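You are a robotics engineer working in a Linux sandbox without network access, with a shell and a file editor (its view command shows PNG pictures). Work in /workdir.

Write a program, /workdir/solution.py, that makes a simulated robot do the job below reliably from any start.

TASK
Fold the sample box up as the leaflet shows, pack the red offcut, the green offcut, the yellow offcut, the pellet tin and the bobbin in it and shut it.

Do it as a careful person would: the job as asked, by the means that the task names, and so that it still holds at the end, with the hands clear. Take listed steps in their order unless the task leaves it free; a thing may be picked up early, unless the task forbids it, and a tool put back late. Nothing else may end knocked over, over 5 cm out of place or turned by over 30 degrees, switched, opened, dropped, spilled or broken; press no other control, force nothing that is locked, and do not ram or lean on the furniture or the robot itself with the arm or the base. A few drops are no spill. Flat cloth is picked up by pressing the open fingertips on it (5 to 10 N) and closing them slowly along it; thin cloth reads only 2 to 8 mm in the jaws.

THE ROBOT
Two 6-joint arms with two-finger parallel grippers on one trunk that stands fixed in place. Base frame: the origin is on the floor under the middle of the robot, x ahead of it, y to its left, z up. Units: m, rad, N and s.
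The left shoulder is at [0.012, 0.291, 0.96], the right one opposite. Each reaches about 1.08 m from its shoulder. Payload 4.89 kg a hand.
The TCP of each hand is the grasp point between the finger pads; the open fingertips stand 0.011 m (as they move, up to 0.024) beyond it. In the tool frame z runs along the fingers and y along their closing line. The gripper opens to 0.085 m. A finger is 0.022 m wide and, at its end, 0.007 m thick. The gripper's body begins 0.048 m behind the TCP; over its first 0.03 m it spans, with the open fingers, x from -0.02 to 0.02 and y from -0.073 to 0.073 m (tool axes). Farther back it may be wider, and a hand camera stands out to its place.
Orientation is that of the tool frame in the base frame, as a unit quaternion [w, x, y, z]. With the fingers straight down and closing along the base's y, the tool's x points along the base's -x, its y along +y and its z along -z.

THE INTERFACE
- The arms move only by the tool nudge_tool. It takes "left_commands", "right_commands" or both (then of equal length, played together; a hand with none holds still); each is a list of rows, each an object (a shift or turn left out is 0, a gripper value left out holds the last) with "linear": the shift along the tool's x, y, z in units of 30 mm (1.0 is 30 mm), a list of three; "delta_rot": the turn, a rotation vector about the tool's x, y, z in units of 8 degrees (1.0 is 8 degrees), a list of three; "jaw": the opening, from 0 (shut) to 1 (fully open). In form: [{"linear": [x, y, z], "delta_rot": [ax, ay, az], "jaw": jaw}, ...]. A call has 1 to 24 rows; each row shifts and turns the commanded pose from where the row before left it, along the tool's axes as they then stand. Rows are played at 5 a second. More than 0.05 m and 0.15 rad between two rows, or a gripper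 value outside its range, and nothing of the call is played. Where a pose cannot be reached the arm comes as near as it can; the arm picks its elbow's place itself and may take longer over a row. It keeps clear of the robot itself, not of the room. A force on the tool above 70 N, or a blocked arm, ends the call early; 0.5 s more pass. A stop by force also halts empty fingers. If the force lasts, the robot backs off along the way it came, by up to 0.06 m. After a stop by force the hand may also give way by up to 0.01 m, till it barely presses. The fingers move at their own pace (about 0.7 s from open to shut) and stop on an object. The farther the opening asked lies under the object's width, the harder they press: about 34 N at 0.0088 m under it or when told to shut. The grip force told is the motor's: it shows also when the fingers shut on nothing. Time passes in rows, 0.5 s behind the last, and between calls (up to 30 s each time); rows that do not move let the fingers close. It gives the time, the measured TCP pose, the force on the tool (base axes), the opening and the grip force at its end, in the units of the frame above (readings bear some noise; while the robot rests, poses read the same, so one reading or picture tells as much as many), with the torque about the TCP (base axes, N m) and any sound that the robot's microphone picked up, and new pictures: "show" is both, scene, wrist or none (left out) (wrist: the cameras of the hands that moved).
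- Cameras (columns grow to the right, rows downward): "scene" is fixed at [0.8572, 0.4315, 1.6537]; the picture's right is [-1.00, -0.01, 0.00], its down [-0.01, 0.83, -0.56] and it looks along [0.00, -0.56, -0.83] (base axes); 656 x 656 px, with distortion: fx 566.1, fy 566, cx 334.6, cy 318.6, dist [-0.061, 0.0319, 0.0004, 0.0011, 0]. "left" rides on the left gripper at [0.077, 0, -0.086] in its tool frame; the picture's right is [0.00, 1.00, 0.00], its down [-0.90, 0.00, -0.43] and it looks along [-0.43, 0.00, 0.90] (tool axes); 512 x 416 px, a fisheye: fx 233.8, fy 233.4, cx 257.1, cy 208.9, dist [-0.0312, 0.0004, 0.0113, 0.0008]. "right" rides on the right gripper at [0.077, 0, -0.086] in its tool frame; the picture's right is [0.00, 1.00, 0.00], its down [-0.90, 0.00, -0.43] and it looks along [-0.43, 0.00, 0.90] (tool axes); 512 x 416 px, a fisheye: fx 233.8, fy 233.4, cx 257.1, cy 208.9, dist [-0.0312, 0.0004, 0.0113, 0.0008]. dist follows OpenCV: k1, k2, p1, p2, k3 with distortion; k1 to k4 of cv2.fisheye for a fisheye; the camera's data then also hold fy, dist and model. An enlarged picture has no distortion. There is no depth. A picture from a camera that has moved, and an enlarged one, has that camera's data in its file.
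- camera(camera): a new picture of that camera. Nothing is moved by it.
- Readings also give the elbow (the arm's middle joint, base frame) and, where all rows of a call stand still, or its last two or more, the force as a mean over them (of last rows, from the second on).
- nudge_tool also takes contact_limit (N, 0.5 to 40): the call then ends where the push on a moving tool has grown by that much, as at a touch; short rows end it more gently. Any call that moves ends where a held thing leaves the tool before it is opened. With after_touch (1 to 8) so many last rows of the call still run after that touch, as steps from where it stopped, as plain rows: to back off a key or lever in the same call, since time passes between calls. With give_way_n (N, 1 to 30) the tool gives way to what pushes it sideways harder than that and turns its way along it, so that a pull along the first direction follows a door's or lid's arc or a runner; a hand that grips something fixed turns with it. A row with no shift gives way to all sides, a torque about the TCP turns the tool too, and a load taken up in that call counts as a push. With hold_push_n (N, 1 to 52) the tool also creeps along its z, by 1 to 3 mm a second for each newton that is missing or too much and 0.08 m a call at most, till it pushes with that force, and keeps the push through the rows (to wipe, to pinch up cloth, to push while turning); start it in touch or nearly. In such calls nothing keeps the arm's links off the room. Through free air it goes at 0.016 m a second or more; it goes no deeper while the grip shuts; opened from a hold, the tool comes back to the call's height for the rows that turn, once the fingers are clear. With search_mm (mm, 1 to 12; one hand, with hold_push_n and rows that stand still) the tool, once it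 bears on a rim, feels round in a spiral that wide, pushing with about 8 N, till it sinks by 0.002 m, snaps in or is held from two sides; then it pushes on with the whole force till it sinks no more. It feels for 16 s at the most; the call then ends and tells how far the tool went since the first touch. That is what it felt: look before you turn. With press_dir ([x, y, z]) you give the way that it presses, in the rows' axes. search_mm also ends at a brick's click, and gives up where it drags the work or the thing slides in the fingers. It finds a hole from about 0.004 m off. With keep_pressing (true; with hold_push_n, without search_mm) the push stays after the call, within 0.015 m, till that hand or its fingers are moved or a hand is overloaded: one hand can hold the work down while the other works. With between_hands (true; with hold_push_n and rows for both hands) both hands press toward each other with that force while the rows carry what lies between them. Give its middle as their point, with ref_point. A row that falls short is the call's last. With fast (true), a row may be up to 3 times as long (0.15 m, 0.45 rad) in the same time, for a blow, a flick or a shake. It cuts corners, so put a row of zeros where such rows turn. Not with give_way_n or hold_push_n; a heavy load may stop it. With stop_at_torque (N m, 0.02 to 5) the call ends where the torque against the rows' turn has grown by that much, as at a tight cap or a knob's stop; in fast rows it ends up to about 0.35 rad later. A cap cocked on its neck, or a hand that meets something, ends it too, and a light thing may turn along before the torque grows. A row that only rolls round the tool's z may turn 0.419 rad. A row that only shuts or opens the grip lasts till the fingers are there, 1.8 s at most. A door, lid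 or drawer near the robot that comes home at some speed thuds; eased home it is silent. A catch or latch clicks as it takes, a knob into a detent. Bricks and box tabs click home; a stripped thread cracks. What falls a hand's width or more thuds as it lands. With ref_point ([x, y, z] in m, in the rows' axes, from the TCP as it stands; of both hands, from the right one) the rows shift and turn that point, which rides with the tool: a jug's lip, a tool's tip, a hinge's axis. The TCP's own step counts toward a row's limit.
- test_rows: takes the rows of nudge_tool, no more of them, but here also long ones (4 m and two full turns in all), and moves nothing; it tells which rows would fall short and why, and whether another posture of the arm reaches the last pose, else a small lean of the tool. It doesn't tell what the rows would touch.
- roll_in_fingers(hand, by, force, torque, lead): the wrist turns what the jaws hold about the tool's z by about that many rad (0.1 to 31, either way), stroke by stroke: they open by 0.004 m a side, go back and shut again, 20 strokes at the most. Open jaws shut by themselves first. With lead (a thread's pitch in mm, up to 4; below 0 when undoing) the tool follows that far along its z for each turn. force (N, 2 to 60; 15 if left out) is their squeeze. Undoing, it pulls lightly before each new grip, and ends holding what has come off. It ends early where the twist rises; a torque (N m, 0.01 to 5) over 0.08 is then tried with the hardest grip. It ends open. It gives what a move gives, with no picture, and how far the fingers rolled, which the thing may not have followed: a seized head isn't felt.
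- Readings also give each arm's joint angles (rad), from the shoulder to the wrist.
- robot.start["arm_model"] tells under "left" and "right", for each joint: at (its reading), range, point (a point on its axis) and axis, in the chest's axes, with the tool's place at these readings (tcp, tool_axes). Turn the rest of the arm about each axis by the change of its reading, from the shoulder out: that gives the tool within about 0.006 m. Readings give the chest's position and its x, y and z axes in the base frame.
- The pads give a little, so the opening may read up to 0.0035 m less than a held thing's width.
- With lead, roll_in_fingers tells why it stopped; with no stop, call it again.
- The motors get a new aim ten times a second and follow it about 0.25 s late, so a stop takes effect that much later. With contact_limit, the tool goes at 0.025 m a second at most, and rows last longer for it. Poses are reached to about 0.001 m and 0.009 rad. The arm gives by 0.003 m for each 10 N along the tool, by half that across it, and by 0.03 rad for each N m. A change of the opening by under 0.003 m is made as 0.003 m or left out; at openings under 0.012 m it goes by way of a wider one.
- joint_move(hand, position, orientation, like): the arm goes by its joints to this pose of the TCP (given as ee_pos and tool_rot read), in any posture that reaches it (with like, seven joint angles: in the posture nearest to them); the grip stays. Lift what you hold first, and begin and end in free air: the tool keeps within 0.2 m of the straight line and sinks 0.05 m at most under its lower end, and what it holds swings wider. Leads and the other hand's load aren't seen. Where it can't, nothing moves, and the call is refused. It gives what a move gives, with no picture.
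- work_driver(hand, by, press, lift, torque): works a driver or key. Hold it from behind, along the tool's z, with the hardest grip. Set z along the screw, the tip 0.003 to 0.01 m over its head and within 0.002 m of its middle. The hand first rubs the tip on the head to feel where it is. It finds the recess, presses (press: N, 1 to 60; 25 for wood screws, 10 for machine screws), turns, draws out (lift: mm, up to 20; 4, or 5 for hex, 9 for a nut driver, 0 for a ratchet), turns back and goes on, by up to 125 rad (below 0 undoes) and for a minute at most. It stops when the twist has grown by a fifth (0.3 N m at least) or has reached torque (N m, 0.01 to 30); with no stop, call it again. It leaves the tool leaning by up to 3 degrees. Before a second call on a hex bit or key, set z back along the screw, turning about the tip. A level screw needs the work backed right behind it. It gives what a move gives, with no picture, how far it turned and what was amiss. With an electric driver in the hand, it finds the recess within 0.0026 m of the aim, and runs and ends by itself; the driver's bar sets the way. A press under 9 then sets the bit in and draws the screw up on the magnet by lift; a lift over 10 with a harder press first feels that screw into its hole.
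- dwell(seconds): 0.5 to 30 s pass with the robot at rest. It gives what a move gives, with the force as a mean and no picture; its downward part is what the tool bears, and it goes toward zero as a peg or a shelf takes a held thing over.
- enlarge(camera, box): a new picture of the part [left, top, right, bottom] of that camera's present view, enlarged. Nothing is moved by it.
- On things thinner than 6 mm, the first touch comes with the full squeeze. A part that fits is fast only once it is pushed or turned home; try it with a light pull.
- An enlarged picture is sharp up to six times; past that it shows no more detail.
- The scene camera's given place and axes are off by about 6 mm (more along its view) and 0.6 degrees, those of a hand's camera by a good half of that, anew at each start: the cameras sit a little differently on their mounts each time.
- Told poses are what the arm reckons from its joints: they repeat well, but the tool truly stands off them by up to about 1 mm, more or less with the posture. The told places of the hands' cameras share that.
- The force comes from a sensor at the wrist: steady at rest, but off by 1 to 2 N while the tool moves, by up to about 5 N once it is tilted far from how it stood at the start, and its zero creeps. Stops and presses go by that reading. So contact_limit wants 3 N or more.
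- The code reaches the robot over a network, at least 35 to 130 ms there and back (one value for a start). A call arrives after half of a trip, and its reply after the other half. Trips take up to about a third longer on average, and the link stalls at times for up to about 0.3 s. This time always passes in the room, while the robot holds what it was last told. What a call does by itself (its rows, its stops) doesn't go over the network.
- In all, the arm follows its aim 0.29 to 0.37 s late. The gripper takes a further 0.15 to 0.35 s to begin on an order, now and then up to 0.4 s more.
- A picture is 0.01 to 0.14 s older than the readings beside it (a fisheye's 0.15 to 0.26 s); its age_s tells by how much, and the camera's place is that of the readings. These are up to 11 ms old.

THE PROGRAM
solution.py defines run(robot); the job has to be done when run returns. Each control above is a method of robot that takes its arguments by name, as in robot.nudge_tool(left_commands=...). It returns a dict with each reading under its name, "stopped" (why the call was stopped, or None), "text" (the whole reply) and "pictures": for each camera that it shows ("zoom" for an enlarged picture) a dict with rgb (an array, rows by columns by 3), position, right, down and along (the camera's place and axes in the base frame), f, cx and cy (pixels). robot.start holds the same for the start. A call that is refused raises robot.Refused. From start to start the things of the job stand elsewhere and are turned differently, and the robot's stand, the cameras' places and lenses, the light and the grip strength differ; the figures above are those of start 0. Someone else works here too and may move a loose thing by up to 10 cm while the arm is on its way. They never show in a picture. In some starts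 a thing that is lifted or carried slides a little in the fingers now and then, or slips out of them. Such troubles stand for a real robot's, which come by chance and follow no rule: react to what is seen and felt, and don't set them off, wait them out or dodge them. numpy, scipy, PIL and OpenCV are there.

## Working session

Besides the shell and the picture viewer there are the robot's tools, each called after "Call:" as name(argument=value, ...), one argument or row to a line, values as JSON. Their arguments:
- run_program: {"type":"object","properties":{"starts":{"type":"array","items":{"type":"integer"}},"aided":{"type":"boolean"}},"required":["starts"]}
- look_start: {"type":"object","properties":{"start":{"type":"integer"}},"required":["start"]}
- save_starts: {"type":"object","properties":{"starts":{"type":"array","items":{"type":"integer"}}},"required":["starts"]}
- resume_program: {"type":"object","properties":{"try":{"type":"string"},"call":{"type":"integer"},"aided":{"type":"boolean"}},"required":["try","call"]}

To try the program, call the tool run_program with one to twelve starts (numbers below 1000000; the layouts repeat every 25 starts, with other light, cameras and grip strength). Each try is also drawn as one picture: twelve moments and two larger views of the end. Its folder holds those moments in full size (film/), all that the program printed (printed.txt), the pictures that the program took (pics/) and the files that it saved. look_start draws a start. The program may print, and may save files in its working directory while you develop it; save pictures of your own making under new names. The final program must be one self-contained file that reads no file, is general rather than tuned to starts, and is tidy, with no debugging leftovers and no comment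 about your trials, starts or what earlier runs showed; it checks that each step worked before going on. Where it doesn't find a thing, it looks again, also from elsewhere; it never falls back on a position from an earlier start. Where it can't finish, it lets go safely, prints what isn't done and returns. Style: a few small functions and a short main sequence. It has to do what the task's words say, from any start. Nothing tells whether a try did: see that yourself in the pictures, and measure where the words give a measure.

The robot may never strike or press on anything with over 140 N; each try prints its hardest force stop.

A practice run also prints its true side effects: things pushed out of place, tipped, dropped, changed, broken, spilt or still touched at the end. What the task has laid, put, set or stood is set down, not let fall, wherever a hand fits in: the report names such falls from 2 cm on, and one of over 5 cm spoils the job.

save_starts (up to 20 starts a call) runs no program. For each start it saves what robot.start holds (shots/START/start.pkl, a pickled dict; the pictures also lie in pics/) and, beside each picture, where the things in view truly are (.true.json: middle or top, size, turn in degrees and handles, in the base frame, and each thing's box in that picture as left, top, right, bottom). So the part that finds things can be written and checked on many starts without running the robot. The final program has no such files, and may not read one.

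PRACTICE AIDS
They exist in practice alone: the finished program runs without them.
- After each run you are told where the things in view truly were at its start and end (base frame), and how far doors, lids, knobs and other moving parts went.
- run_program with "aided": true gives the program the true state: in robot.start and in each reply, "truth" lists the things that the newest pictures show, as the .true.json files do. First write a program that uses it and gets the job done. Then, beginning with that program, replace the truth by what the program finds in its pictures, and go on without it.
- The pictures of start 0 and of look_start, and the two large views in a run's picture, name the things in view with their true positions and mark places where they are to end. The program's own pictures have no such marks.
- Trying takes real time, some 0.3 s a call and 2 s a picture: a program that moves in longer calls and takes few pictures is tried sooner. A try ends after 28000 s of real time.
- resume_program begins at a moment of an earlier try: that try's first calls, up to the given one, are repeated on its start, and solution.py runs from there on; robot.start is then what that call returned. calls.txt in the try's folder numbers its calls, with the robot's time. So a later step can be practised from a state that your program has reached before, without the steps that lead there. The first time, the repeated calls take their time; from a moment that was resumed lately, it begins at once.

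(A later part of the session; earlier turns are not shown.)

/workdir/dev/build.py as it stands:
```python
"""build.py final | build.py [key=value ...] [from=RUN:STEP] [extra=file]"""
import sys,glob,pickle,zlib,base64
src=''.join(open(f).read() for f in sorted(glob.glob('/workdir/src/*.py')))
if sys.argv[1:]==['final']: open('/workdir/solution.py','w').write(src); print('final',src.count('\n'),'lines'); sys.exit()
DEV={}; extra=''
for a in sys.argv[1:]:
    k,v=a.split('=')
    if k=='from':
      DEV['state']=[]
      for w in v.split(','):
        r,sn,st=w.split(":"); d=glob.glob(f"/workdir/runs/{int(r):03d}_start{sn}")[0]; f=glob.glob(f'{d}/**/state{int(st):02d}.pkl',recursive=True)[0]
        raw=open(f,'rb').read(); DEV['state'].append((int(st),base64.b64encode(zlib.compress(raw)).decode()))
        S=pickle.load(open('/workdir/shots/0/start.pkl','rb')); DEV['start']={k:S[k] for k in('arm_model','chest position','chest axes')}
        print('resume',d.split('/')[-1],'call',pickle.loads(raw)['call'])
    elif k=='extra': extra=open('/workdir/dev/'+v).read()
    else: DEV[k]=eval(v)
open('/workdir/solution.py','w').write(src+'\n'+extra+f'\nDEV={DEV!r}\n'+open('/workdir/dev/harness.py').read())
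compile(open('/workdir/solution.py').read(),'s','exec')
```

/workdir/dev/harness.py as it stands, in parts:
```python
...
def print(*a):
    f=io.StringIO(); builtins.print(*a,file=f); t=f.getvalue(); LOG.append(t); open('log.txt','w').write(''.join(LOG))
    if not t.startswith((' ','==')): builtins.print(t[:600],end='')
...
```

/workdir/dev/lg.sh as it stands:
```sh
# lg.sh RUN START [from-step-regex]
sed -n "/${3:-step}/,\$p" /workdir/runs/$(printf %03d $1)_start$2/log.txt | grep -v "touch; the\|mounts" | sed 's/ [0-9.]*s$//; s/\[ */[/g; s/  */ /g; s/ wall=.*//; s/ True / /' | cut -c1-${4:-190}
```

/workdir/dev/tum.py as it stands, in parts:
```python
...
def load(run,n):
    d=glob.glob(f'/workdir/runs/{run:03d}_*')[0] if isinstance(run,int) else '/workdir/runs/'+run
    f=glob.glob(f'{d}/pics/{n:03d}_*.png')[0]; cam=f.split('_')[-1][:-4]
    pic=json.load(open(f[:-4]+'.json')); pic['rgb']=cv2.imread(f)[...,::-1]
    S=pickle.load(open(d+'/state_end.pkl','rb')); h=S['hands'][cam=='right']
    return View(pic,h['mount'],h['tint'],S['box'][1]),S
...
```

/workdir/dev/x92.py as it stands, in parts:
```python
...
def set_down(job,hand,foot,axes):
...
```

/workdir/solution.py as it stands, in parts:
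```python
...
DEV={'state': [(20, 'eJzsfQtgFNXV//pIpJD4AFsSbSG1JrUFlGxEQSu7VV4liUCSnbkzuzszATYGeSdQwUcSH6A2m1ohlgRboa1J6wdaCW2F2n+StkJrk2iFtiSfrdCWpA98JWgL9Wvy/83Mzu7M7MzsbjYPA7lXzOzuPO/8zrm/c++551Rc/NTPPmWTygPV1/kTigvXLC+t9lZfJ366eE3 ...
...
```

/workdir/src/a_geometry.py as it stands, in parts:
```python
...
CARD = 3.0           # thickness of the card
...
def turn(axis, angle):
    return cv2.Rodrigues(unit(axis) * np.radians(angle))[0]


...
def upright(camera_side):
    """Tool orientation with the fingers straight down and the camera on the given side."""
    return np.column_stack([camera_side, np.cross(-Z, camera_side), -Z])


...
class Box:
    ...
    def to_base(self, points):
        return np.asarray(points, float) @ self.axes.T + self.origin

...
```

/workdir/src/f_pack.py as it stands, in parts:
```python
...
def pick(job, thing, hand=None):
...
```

Call:
resume_program(
  try="084_start17",
  call=326,
  aided=true,
)

```text
start 17: the program ran to its end; ended at 947 s after 106 calls; force stops 0; side effects: none; picture: runs/094_start17/film.png
truly, at the start (base frame, m): sample box middle [0.762, 0.223, 0.741], turned 33.0 degrees; red offcut middle [0.944, -0.149, 0.752], turned -35.0 degrees; sample box inside top [0.761, 0.224, 0.743], turned 33.0 degrees; green offcut middle [0.697, -0.012, 0.752], turned -47.0 degrees; yellow offcut middle [0.916, -0.028, 0.752], turned -12.0 degrees; pellet tin middle [0.818, -0.034, 0.755], turned 91.0 degrees; bobbin middle [0.848, 0.663, 0.755], turned -40.0 degrees; sample box lid middle [0.649, 0.397, 0.741], turned to -0.0 degrees (shut 90.0, open 0.0); sample box right lid wing middle [0.736, 0.457, 0.741], turned to 0.0 degrees (shut 90.0, open 0.0); sample box back wall middle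 [0.704, 0.312, 0.741], turned to -0.0 degrees (shut 90.0, open 0.0); sample box lid flap middle [0.597, 0.477, 0.741], turned to 0.0 degrees (shut 90.0, open 0.0); sample box right back ear middle [0.802, 0.375, 0.741], turned to 0.0 degrees (shut 90.0, open 0.0); sample box left lid wing middle [0.559, 0.342, 0.741], turned to 0.0 degrees (shut 90.0, open 0.0); sample box left back ear middle [0.607, 0.248, 0.741], turned to 0.0 degrees (shut 90.0, open 0.0); sample box right side middle [0.859, 0.286, 0.741], turned to 0.0 degrees (shut 90.0, open 0.0); sample box left side middle [0.665, 0.159, 0.741], turned to 0.0 degrees (shut 90.0, open 0.0)
truly, at the end (base frame, m): sample box middle [0.709, 0.096, 0.741], turned 1.0 degrees; sample box inside top [0.709, 0.098, 0.743], turned 1.0 degrees; sample box lid middle [0.708, 0.102, 0.787], turned to 93.9 degrees (shut 90.0, open 0.0); sample box wall top middle [0.71, 0.017, 0.79], turned to 94.6 degrees (shut 90.0, open 0.0); sample box right side middle [0.8, 0.098, 0.766], turned to 89.8 degrees (shut 90.0, open 0.0); sample box back wall middle [0.707, 0.178, 0.766], turned to 88.6 degrees (shut 90.0, open 0.0); sample box inner wall middle [0.71, 0.021, 0.766], turned to 84.6 degrees (shut 90.0, open 0.0); sample box front wall middle [0.71, 0.014, 0.766], turned to 89.4 degrees (shut 90.0, open 0.0); sample box left side middle [0.617, 0.094, 0.766], turned to 89.7 degrees (shut 90.0, open 0.0); leaflet middle [1.156, 0.202, 0.873], turned -89.0 degrees
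truly, parts that move: sample box lid turns from 90 (shut) to 0 (open) degrees: -0 at the start, -0.3 to 93.9 on the way, 93.9 at the end; sample box right lid wing turns from 90 (shut) to 0 (open) degrees: 0 at the start, 0 to 99.1 on the way, 99 at the end; sample box back wall turns from 90 (shut) to 0 (open) degrees: -0 at the start, -0 to 90.7 on the way, 88.6 at the end; sample box lid flap turns from 90 (shut) to 0 (open) degrees: 0 at the start, 0 to 101 on the way, 86 at the end; sample box right back ear turns from 90 (shut) to 0 (open) degrees: 0 at the start, 0 to 96.4 on the way, 94 at the end; sample box left lid wing turns from 90 (shut) to 0 (open) degrees: 0 at the start, 0 to 99.1 on the way, 99 at the end; sample box left back ear turns from 90 (shut) to 0 (open) degrees: 0 at the start, 0 to 96 on the way, 94 at the end; sample box right side turns from 90 (shut) to 0 (open) degrees: 0 at the start, 0 to 89.8 on the way, 89.8 at the end
DROP bobbin 20 -190 -> (array([ -47.2, -175.2,   14.8]), 180)
packing the bobbin: practice drop
packing the bobbin: right hand stopped in row 11 (right hand): the arm was blocked (forearm on something outside); the commanded pose is now the measured one
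DROP bobbin 20 -170 -> (array([  24.9, -191.7,   22.8]), 90)
packing the bobbin: practice drop
The box is folded, packed and shut.
end step 23 t=947 wall=329
```

```bash
cd /workdir && sh dev/lg.sh 94 17 "step 21" | grep -v offcut | head -80
```

```text
== step 21 packing the bobbin call 339 t=755
 [339] look r [707.9 100.6 0.4] err [0.2 -1.1 -0.5] mis 0.000 (135, 0.88) bw=34 flap=47/58
 pellet tin 0.91 [761.1 69.6 743.2] 0 err [1.1 -0.4] 
 grasp right head 0 lean 0 roll 0 open 66 depth 4.0
 bobbin 0.92 [771.8 -151.6 740.2] 0 err [-2.2 0.4] 
 grasp right head 0 lean 0 roll 0 open 66 depth 4.0
DROP bobbin 20 -190 -> (array([-47.2, -175.2, 14.8]), 180)
packing the bobbin: practice drop
 [354] look r [707.6 100.9 0.4] err [-0.1 -0.7 -0.5] mis 0.000 (142, 0.9) bw=34 flap=48/58
 pellet tin 0.90 [760.8 70. 743.2] 0 err [0.8 0. ] 
 bobbin 0.99 [663.6 -76.1 740.2] 0 err [1.6 -1.1] 
 bobbin 1.00 [662.5 -74.7 740.2] 0 err [0.5 0.3] 
 grasp right head 0 lean 0 roll 0 open 66 depth 4.0
 bobbin 0.97 [660.7 -74.1 740.2] 0 err [-1.3 0.9] 
 grasp right head 0 lean 0 roll 0 open 66 depth 4.0
 [366] stop: stopped in row 11 (right hand): the arm was blocked (forearm on something outside); the co
packing the bobbin: right hand stopped in row 11 (right hand): the arm was blocked (forearm on something outside); the commanded pose is now the measured one
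 [373] look r [707.7 100.5 0.4] err [0.1 -1.1 -0.5] mis 0.000 (131, 0.86) bw=34 flap=47/58
 pellet tin 0.91 [761.2 69.8 743.2] 0 err [1.2 -0.2] 
 grasp right head 0 lean 0 roll 0 open 66 depth 4.0
 bobbin 0.96 [658.1 -151.6 740.2] 0 err [-1.9 0.4] 
 grasp right head 0 lean 0 roll 0 open 66 depth 4.0
DROP bobbin 20 -170 -> (array([24.9, -191.7, 22.8]), 90)
packing the bobbin: practice drop
 [388] look r [707.9 100.5 0.5] err [0.2 -1.1 -0.5] mis 0.000 (135, 0.85) bw=34 flap=48/58
 pellet tin 0.89 [761.2 69.8 743.2] 0 err [1.2 -0.2] 
 bobbin 0.11 [733.9 -89. 740.2] 0 err [-0.1 2. ] 
 [390] upset bobbin [23. -190. 0.] 45 True; [11.3 36.6 0. ] 90 True; [-58.5 35.3 0. ] 11 True; true [24.5 -191.7 22.8] 90 150.0
 bobbin 0.14 [734.7 -91.1 740.2] 0 err [0.7 -0.1] 
 [392] upset bobbin [24.5 -192. 0. ] 72 True; [9.8 30.7 0. ] 180 True; [-57.9 30.9 0. ] 11 True; true [24.5 -191.7 22.8] 90 150.0
 bobbin 0.94 [726.5 -104.5 740.2] 0 err [0.5 -0.5] 
 bobbin 0.95 [726.6 -104.3 740.2] 0 err [0.6 -0.3] 
 grasp right head 0 lean 0 roll 0 open 66 depth 4.0
 bobbin 0.93 [724.9 -103.7 740.2] 0 err [-1.1 0.3] 
 grasp right head 0 lean 0 roll 0 open 66 depth 4.0
 [412] look r [707.9 100.6 0.3] err [0.2 -1. -0.6] mis 0.000 (131, 0.84) bw=34 flap=48/58
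 pellet tin 0.90 [761. 69.7 743.2] 0 err [1. -0.3] 
 bobbin 0.95 [760.5 132.7 743.2] 0 err [-0.5 -0.3] 
== step 22 shutting the lid call 412 t=897
 [415] look l [707.7 101. 1.1] err [-0.2 -0.7 0.3] mis 0.006 (165, 0.8) bw=25/35 lid=16/-0 flap=48/58
 [423] look r [708. 98.2 1.4] err [-0.3 -0.5 0.4] mis 0.000 (101, 0.93) bw=90/91 lid=63/63 flap=48/58
 [432] look l [707.7 95.6 1.3] err [-1. -0.5 0.2] mis 0.000 (157, 0.85) bw=88/89 lid=94/94 flap=51/86
The box is folded, packed and shut.
end step 23 t=947
```

```bash
cd /workdir && ls runs | tail -60 | tr '\n' ' '; echo; ls runs/084_start17 | head; cat dev/harness.py
```

```text
065_start6 066_start6 067_start6 068_start0 068_start1 068_start2 068_start3 068_start4 068_start5 069_start4 070_start4 071_start4 072_start4 073_start0 074_start0 075_start0 076_start0 077_start0 078_start10 078_start11 078_start6 078_start7 078_start8 078_start9 079_start6 080_start6 081_start25 081_start26 081_start27 081_start28 081_start29 081_start30 082_start12 082_start13 082_start14 082_start15 082_start16 082_start17 083_start12 083_start13 083_start16 083_start17 083_start37 083_start50 084_start12 084_start16 084_start17 084_start25 084_start41 084_start42 085_start17 086_start17 087_start17 088_start17 089_start17 090_start17 091_start17 092_start17 093_start17 094_start17 
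calls.txt
film
film.png
log.txt
pics
printed.txt
solution.py
state01.pkl
state02.pkl
state03.pkl


# ======================= DEV HARNESS
import pickle, base64, zlib, time, traceback
import builtins,io
LOG=[]
def print(*a):
    f=io.StringIO(); builtins.print(*a,file=f); t=f.getvalue(); LOG.append(t); open('log.txt','w').write(''.join(LOG))
    if not t.startswith((' ','==')): builtins.print(t[:600],end='')
np.set_printoptions(suppress=True, precision=1, linewidth=200)
PIV={'left side':(-91.3,0),'right side':(91.3,0),'front wall':(0,-81.5),'back wall':(0,81.5),'lid':(0,130.5),'lid flap':(0,283.5),'left lid wing':(-86.8,207.2),'right lid wing':(86.8,207.2),'wall top':(0,-130.4),'inner wall':(0,-137.5)}
def true_pose(truth):
    T={t['name'].replace('sample box','').strip():t for t in truth}
    if '' not in T: return None
    b=T['']; a=[(0,0)]; w=[b['centre'][:2]]
    for n,v in PIV.items():
        if n in T and abs(T[n]['pivot'][2]-0.7415)<0.0011: a.append(v); w.append(T[n]['pivot'][:2])
    a=np.array(a)/1000; w=np.array(w); za=(a-a.mean(0))@[1,1j]; zw=(w-w.mean(0))@[1,1j]
    num=np.sum(zw*np.conj(za))+0.004*np.exp(1j*np.radians(b['yaw'])); yaw=np.angle(num)
    c=w.mean(0)@[1,1j]-(a.mean(0)@[1,1j])*np.exp(1j*yaw)
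    return vec(1000*c.real,1000*c.imag,np.degrees(yaw))
def myname(n):
    n=n.replace('sample box ','').replace('left','near').replace('right','far').replace('lid wing','wing').replace('lid flap','flap'); return n
def short(n): return ''.join(w[0] for w in n.split()) if ' ' in n else n
class Proxy:
    def __init__(s,robot): s._r=robot; s.start=robot.start; s.Refused=robot.Refused; s.n=DEV.get('call',0); s.truth=None; s.t=robot.start.get('time',0); s.log=[]; s.trace=[]
    def __getattr__(s,k):
        f=getattr(s._r,k)
        def g(**kw):
            r=f(**kw); s.n+=1; s.t=r.get('time',s.t)
            if k=='camera': s.truth=r.get('truth'); s.log.append((s.n,kw['camera'],s.truth))
            if k=='nudge_tool':
                s.trace.append((s.n,{a:v for a,v in kw.items() if not a.endswith('commands')},[(a[0],len(v)) for a,v in kw.items() if a.endswith('commands')],{a:v for a,v in r.items() if a not in('pictures','text','truth')},JOB.box.pose,JOB.box.table,[h.aim for h in JOB.hands]))
                for h in ('left','right'):
                    if h+'_commands' in kw and DEV.get('verbose'):
                        print(f'    [{s.n}] {h[0]} {len(kw[h+"_commands"])}r tip',JOB.box.to_local(read_pose(r,h)[0]+read_pose(r,h)[1][:,2]*tip_length(1000*r[h+'_grip_width'])),'w %.1f'%(1000*r[h+'_grip_width']),'F',np.array(r[h+'_ft_force'])@JOB.box.axes)
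                if r['stopped']: print(f'    [{s.n}] stop:',r['stopped'][:90].replace('the force on the tool changed by as much as was asked','touch'))
                for l in r['text'].splitlines():
                    if any(w in l for w in ('heard','short by')): print(f'    [{s.n}] >>',l[:160])
            return r
        return g
def angles_true(truth): return {myname(t['name']):t['now'] for t in truth or [] if 'now' in t}
_rec=Job.recognise
def rec(self,view,creases=(),**kw):
    t0=time.process_time(); ok=_rec(self,view,creases,**kw); P=self.left.robot
    cam=[h.name for h in self.hands if h.last_view is view]; tr=[l for l in P.log if [l[1]]==cam][-1]
    tp=true_pose(tr[2]) if tr[2] else None; ta=angles_true(tr[2])
    print(f'  [{tr[0]}] look {cam[0][0]}',ok,self.box.pose,'err',None if tp is None else self.box.pose-tp,'mis %.3f'%view.misfit(self.box),LASTFIT,
          ' '.join(f"{short(n)}={a:.0f}"+(f"/{ta[n]:.0f}" if n in ta else '') for n,a in self.box.angles.items() if n in creases or (n not in self.firm and (a or abs(ta.get(n,0))>3))),'%.1fs'%(time.process_time()-t0))
    VIEWS.append((tr[0],cam[0],view.mount.copy(),view.tint,self.box.pose,self.box.table,self.box.angles,creases,tr[2]))
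    return ok
Job.recognise=rec; VIEWS=[]; LASTFIT=None
_fit=fit_box
def fit_box(*a,**k):
    global LASTFIT
    r=_fit(*a,**k); LASTFIT=(int(r[1]),round(float(r[2]),2)); return r
_find=find_thing
def find_thing(view,thing,grid,ground,*a):
    r=_find(view,thing,grid,ground,*a); P=JOB.left.robot
    T=[t for l in P.log[-2:] for t in l[2] or [] if t['name']==thing.name]
    print('   ',thing.name,'%.2f'%r[0],r[1],'%.0f'%r[2],*(['err',r[1][:2]-1000*np.array(T[-1]['centre'][:2]),'%.0f'%((r[2]-T[-1]['yaw']+90)%180-90) if thing.lying else ''] if T and r[1] is not None else []))
    return r
_cg=choose_grasp
def choose_grasp(job,hand,thing,*a):
    t0=time.process_time(); g=_cg(job,hand,thing,*a); print('    grasp',hand.name,'head %.0f lean %d roll %d open %.0f depth %.1f'%(g.heading,g.lean,g.roll,g.opening,g.depth),'%.1fs'%(time.process_time()-t0)); return g
class Done(BaseException): pass
_attempt=attempt; STEP=0; DEPTH=0
def snapshot(job):
    def hs(h): return {k:v for k,v in vars(h).items() if k not in('robot','arm','reply','last_view','load','partner')}|{'arm':vars(h.arm),'reply':{k:v for k,v in h.reply.items() if k not in('pictures','truth')}}
    return {'hands':[hs(h) for h in job.hands],'box':(job.box.pose,job.box.table,job.box.angles),'things':[vars(t) for t in job.things],
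            'rest':{k:(v.astype(np.float16) if isinstance(v,np.ndarray) and v.size>1000 else v) for k,v in vars(job).items() if k not in('left','right','hands','box','things')},'call':job.left.robot.n}
def restore(job,S):
    for h,d in zip(job.hands,S['hands']):
        vars(h.arm).update(d.pop('arm')); vars(h).update(d)
    job.box=Box(*S['box']); S['rest']['firm'].discard('floor')
    for t,d in zip(job.things,S['things']): vars(t).update({k:v for k,v in d.items() if k!='slot'})
    vars(job).update({k:(v.astype(np.float32) if isinstance(v,np.ndarray) and v.size>1000 else v) for k,v in S['rest'].items()})
def attempt(job,what,action,*a,**k):
    global STEP,DEPTH,JOB
    if DEPTH: return _attempt(job,what,action,*a,**k)
    JOB=job; STEP+=1
    if STEP==1 and 'state' in DEV: restore(job,STATE)
    if 'first' in DEV:
        if what!=STATE.get('what','shutting the lid'): return
        STEP=DEV.pop('first')
    P=job.left.robot
    pickle.dump(snapshot(job)|{'what':what},open(f'state{STEP:02d}.pkl','wb'))
    if STEP>DEV.get('last',99): raise Done
    print(f'== step {STEP} {what} call {P.n} t={P.t:.0f} wall={time.time()-T0:.0f}')
    DEPTH=1
    try: return _attempt(job,what,action,*a,**({'tries':DEV['tries']} if 'tries' in DEV and 'packing' not in what else k))
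    finally: DEPTH=0
_run=run
def run(robot):
    global STATE,T0
    T0=time.time(); P=Proxy(robot)
    if 'state' in DEV:
        DEV['first'],STATE=min([(k,pickle.loads(zlib.decompress(base64.b64decode(b)))) for k,b in DEV['state']],key=lambda e:min(sum(np.linalg.norm(np.array(h['reply'][n+'_ee_pos'])-robot.start[n+'_ee_pos']) for n in('left','right')) for h in e[1]['hands']))
        P.start={**STATE['hands'][0]['reply'],**DEV['start'],**{k:v for k,v in robot.start.items() if k!='arm_model'}}; P.n=STATE['call']
    try: _run(P)
    except Done: pass
    except Exception: print(traceback.format_exc()[-600:])
    finally:
        pickle.dump({'views':VIEWS,'log':P.log,'trace':P.trace},open('views.pkl','wb'))
        pickle.dump(snapshot(JOB),open('state_end.pkl','wb'))
        print('end step %d t=%.0f wall=%.0f'%(STEP,P.t,time.time()-T0)); print(' mounts',*[h.mount for h in JOB.hands],'table %.1f'%JOB.box.table,'edge',JOB.edge)
def dbg(hand,tag='',cams=None):
    T={}
    for c in cams or (hand.name,): T.update(angles_true(hand.robot.camera(camera=c).get('truth')))
    print('  dbg',tag,JOB.box.to_local(hand.tip()),'w%.1f g%.0f'%(hand.opening(),hand.reply[hand.name+'_grip_force']),'F',hand.force()@JOB.box.axes,' '.join(f'{short(n)}={a:.0f}' for n,a in sorted(T.items()) if abs(a)>1.5 and n not in JOB.firm and short(n) not in DEV.get("hide",())),"dY %.1f"%(JOB.box.to_local(vec(*true_pose(hand.robot.truth)[:2],0))[1] if hand.robot.truth and true_pose(hand.robot.truth) is not None else 99))
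def zoom(pt,half):
    P=JOB.left.robot
    if not hasattr(zoom,'c'): zoom.c=P.camera(camera='scene')['pictures']['scene']
    c=zoom.c; q=JOB.box.to_base(pt)/1000-c['position']; z=q@c['along']; u=c['cx']+c['f']*(q@c['right'])/z; v=c['cy']+c['f']*(q@c['down'])/z; r=half/1000*c['f']/z
    P.enlarge(camera='scene',box=[int(max(0,u-r)),int(max(0,v-r)),int(min(655,u+r)),int(min(655,v+r))])
```

```bash
cd /workdir && cat dev/moves.py; python3 dev/moves.py 2>&1 | tail -40
```

```text
"""moves.py RUN...: where things truly went, other than into the box"""
import sys,glob,pickle,re,numpy as np
for r in sys.argv[1:]:
  for d in sorted(glob.glob(f'/workdir/runs/{int(r):03d}_start*'),key=lambda s:int(s.split('start')[1])):
    log=pickle.load(open(d+'/views.pkl','rb'))['log']; last={}; out=[]
    steps=[(int(m[2]),int(m[1])) for m in re.finditer(r'== step (\d+) .* call (\d+)',open(d+'/log.txt').read())]
    st=lambda n: max(s for c,s in steps if c<n)
    for n,cam,T in log:
        for t in T or []:
            if t['name'].startswith('sample box') and t['name']!='sample box': continue
            p=1000*np.array(t['centre']); k=t['name']
            if k in last and np.linalg.norm((p-last[k][1])[:2])>14:
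                box=last['sample box'][1] if 'sample box' in last else p
                if k=='sample box' or (np.linalg.norm((p-box)[:2])>110 and p[2]<790 or k=='leaflet'):
                    out.append(f"{k.split()[0]} {(p-last[k][1])[:2].round().astype(int)} calls {last[k][0]}-{n} (step {st(last[k][0])}-{st(n)})")
            last[k]=(n,p)
    print(d.split('/')[-1],'; '.join(out))
```

```bash
cd /workdir && python3 dev/moves.py 68 78 81 83 84 2>&1 | cut -c1-420
```

```text
068_start0 sample [-50 109] calls 26-34 (step 2-2); sample [-11  19] calls 34-42 (step 2-2); pellet [-180  -16] calls 265-275 (step 19-19)
068_start1 bobbin [-27  52] calls 26-37 (step 2-2); sample [-70 -25] calls 37-45 (step 2-2); sample [-17  -7] calls 45-53 (step 2-2); bobbin [ 10 -95] calls 293-300 (step 20-20)
068_start2 sample [-75  15] calls 25-33 (step 2-2); sample [-21   0] calls 33-41 (step 2-2)
068_start3 sample [-24   3] calls 25-33 (step 2-2)
068_start4 green [   9 -125] calls 24-35 (step 2-2); sample [-74 -38] calls 35-43 (step 2-2); sample [-17   6] calls 313-326 (step 21-21); sample [  2 -29] calls 329-342 (step 21-21)
068_start5 sample [-78  13] calls 25-33 (step 2-2)
078_start6 sample [-26  27] calls 25-33 (step 2-2); pellet [-153    0] calls 284-294 (step 20-20)
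078_start7 sample [-50  50] calls 25-33 (step 2-2); pellet [-190  -19] calls 265-275 (step 20-20)
078_start8 sample [-92  51] calls 25-33 (step 2-2)
078_start9 bobbin [-39  46] calls 25-37 (step 2-2); sample [-92  24] calls 37-45 (step 2-2); sample [-15  -4] calls 45-53 (step 2-2); sample [ 1 14] calls 199-204 (step 13-13)
078_start10 sample [-95  74] calls 25-33 (step 2-2)
078_start11 bobbin [-37  47] calls 24-35 (step 2-2); sample [-24  30] calls 35-43 (step 2-2); sample [ 1 14] calls 195-200 (step 13-13); sample [ -1 -14] calls 234-240 (step 16-16); yellow [-149  -62] calls 271-281 (step 19-19)
081_start25 sample [-55 126] calls 30-38 (step 2-2); pellet [-164  -27] calls 275-285 (step 20-20); pellet [-36  56] calls 285-293 (step 20-20)
081_start26 bobbin [77 26] calls 31-39 (step 2-2); sample [-79 -28] calls 43-51 (step 2-2)
081_start27 sample [-90  17] calls 29-37 (step 2-2); sample [ 1 14] calls 183-188 (step 13-13); bobbin [ 15 -74] calls 289-296 (step 21-21)
081_start28 sample [-32   4] calls 29-37 (step 2-2); bobbin [50 67] calls 300-307 (step 21-21)
081_start29 green [  17 -117] calls 29-40 (step 2-2); sample [-72 -41] calls 40-48 (step 2-2)
081_start30 sample [-86  16] calls 29-37 (step 2-2); sample [-1 14] calls 195-200 (step 13-13); sample [  1 -14] calls 232-238 (step 16-16)
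083_start12 sample [-49 123] calls 29-37 (step 2-2); bobbin [ 134 -296] calls 60-70 (step 2-3)
083_start13 bobbin [-51  49] calls 28-39 (step 2-2); sample [-102   -8] calls 39-47 (step 2-2); bobbin [ 186 -182] calls 69-79 (step 2-3)
083_start16 sample [11 40] calls 29-37 (step 2-2); bobbin [ -38 -212] calls 52-63 (step 2-3)
083_start17 green [   0 -188] calls 29-39 (step 2-2); pellet [   9 -110] calls 39-50 (step 2-2); sample [ -44 -140] calls 50-59 (step 2-2); bobbin [ -42 -269] calls 92-102 (step 2-3)
083_start37 sample [-47 124] calls 29-37 (step 2-2); bobbin [ 142 -294] calls 59-69 (step 2-3)
083_start50 sample [-64 126] calls 29-37 (step 2-2); bobbin [  -1 -275] calls 52-62 (step 2-3)
084_start12 sample [-48 113] calls 29-37 (step 2-2); bobbin [ 139 -284] calls 60-70 (step 2-3); bobbin [-47  46] calls 311-318 (step 21-21)
084_start16 sample [ 1 31] calls 29-37 (step 2-2); bobbin [ -27 -206] calls 52-63 (step 2-3); sample [  1 -14] calls 241-247 (step 16-16); yellow [-123 -210] calls 276-287 (step 19-19)
084_start17 green [  -1 -168] calls 29-39 (step 2-2); pellet [ 17 -66] calls 39-50 (step 2-2); sample [ -43 -122] calls 50-59 (step 2-2); sample [-17   1] calls 59-67 (step 2-2); bobbin [ 104 -202] calls 91-101 (step 2-3)
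084_start25 sample [-64 128] calls 29-37 (step 2-2); bobbin [  -1 -278] calls 51-61 (step 2-3); pellet [-168  -22] calls 289-299 (step 20-20)
084_start41 sample [ 3 68] calls 29-37 (step 2-2); bobbin [ -33 -237] calls 51-62 (step 2-3); sample [-1 14] calls 203-208 (step 13-13); sample [  2 -14] calls 242-248 (step 16-16); yellow [-123 -212] calls 277-288 (step 19-19)
084_start42 green [  -1 -176] calls 29-40 (step 2-2); sample [ -42 -128] calls 40-49 (step 2-2); pellet [ -5 -70] calls 40-49 (step 2-2); sample [-15  -2] calls 49-57 (step 2-2); pellet [ 100 -202] calls 85-96 (step 2-2); bobbin [ -49 -266] calls 108-118 (step 2-3)
```

```bash
cd /workdir && python3 - <<'EOF'
import pickle,glob
for n in range(0,12):
    S=pickle.load(open(f'shots/{n}/start.pkl','rb')); print(n,S['left_ee_pos'],S['right_ee_pos'])
EOF
cat > dev/x93.py <<'EOF'
# practice: after making room, a thing is set next to the blank without the job being told
_make_room=make_room
def make_room(job):
    _make_room(job)
    key=min(DEV['inj'],key=lambda k:abs(k[0]-job.left.robot.start['left_ee_pos'][0])+abs(k[1]-job.left.robot.start['left_ee_pos'][1]))
    todo=DEV['inj'][key]
    while todo:
        name,x,y,head=todo.pop(0)
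        thing=[t for t in job.things if t.name==name][0]; old=thing.foot.copy(),thing.yaw
        hand=pick(job,thing)
        if y>100 or abs(hand.load.lean)>10:
            set_down(job,hand,job.box.to_base((-30,-20,CARD)),job.box.axes@turn(Y,-hand.load.lean)@upright(-X)); hand=pick(job,thing,job.left if y>100 else job.right)
        set_down(job,hand,job.box.to_base((x,y,0)),job.box.axes@turn(Z,head)@upright(-X))
        thing.foot,thing.yaw=old
        print('INJECT',name,x,y,head)
EOF
```

```text
0 [0.5527, 0.0934, 1.0292] [0.5662, -0.5007, 1.0478]
1 [0.5295, 0.1836, 1.013] [0.6344, -0.3092, 0.9986]
2 [0.5399, 0.1508, 1.0742] [0.6007, -0.2775, 1.0492]
3 [0.5483, 0.1164, 1.0272] [0.5195, -0.3189, 1.039]
4 [0.676, 0.2889, 1.0315] [0.6642, -0.3686, 0.975]
5 [0.588, 0.1112, 1.0063] [0.5632, -0.3517, 1.0806]
6 [0.552, 0.0964, 1.0479] [0.6511, -0.3334, 1.071]
7 [0.551, 0.1041, 1.0474] [0.6029, -0.3413, 0.9858]
8 [0.6534, 0.095, 0.9961] [0.457, -0.4077, 1.055]
9 [0.6537, 0.1497, 0.9769] [0.5172, -0.2918, 1.0511]
10 [0.5513, 0.1023, 1.0808] [0.588, -0.4205, 1.0163]
11 [0.5512, 0.0986, 1.0797] [0.6185, -0.4116, 0.9909]
```

```bash
cd /workdir && python3 dev/build.py extra=x93.py "inj={(0.5527,0.0934):[('bobbin',170,20,90)],(0.5399,0.1508):[('pellet tin',0,-215,0)],(0.5483,0.1164):[('bobbin',120,-165,0)],(0.588,0.1112):[('bobbin',158,240,90)],(0.552,0.0964):[('red offcut',10,-206,0)],(0.6534,0.095):[('bobbin',0,354,90)]}"
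```

```text
(no output)
```

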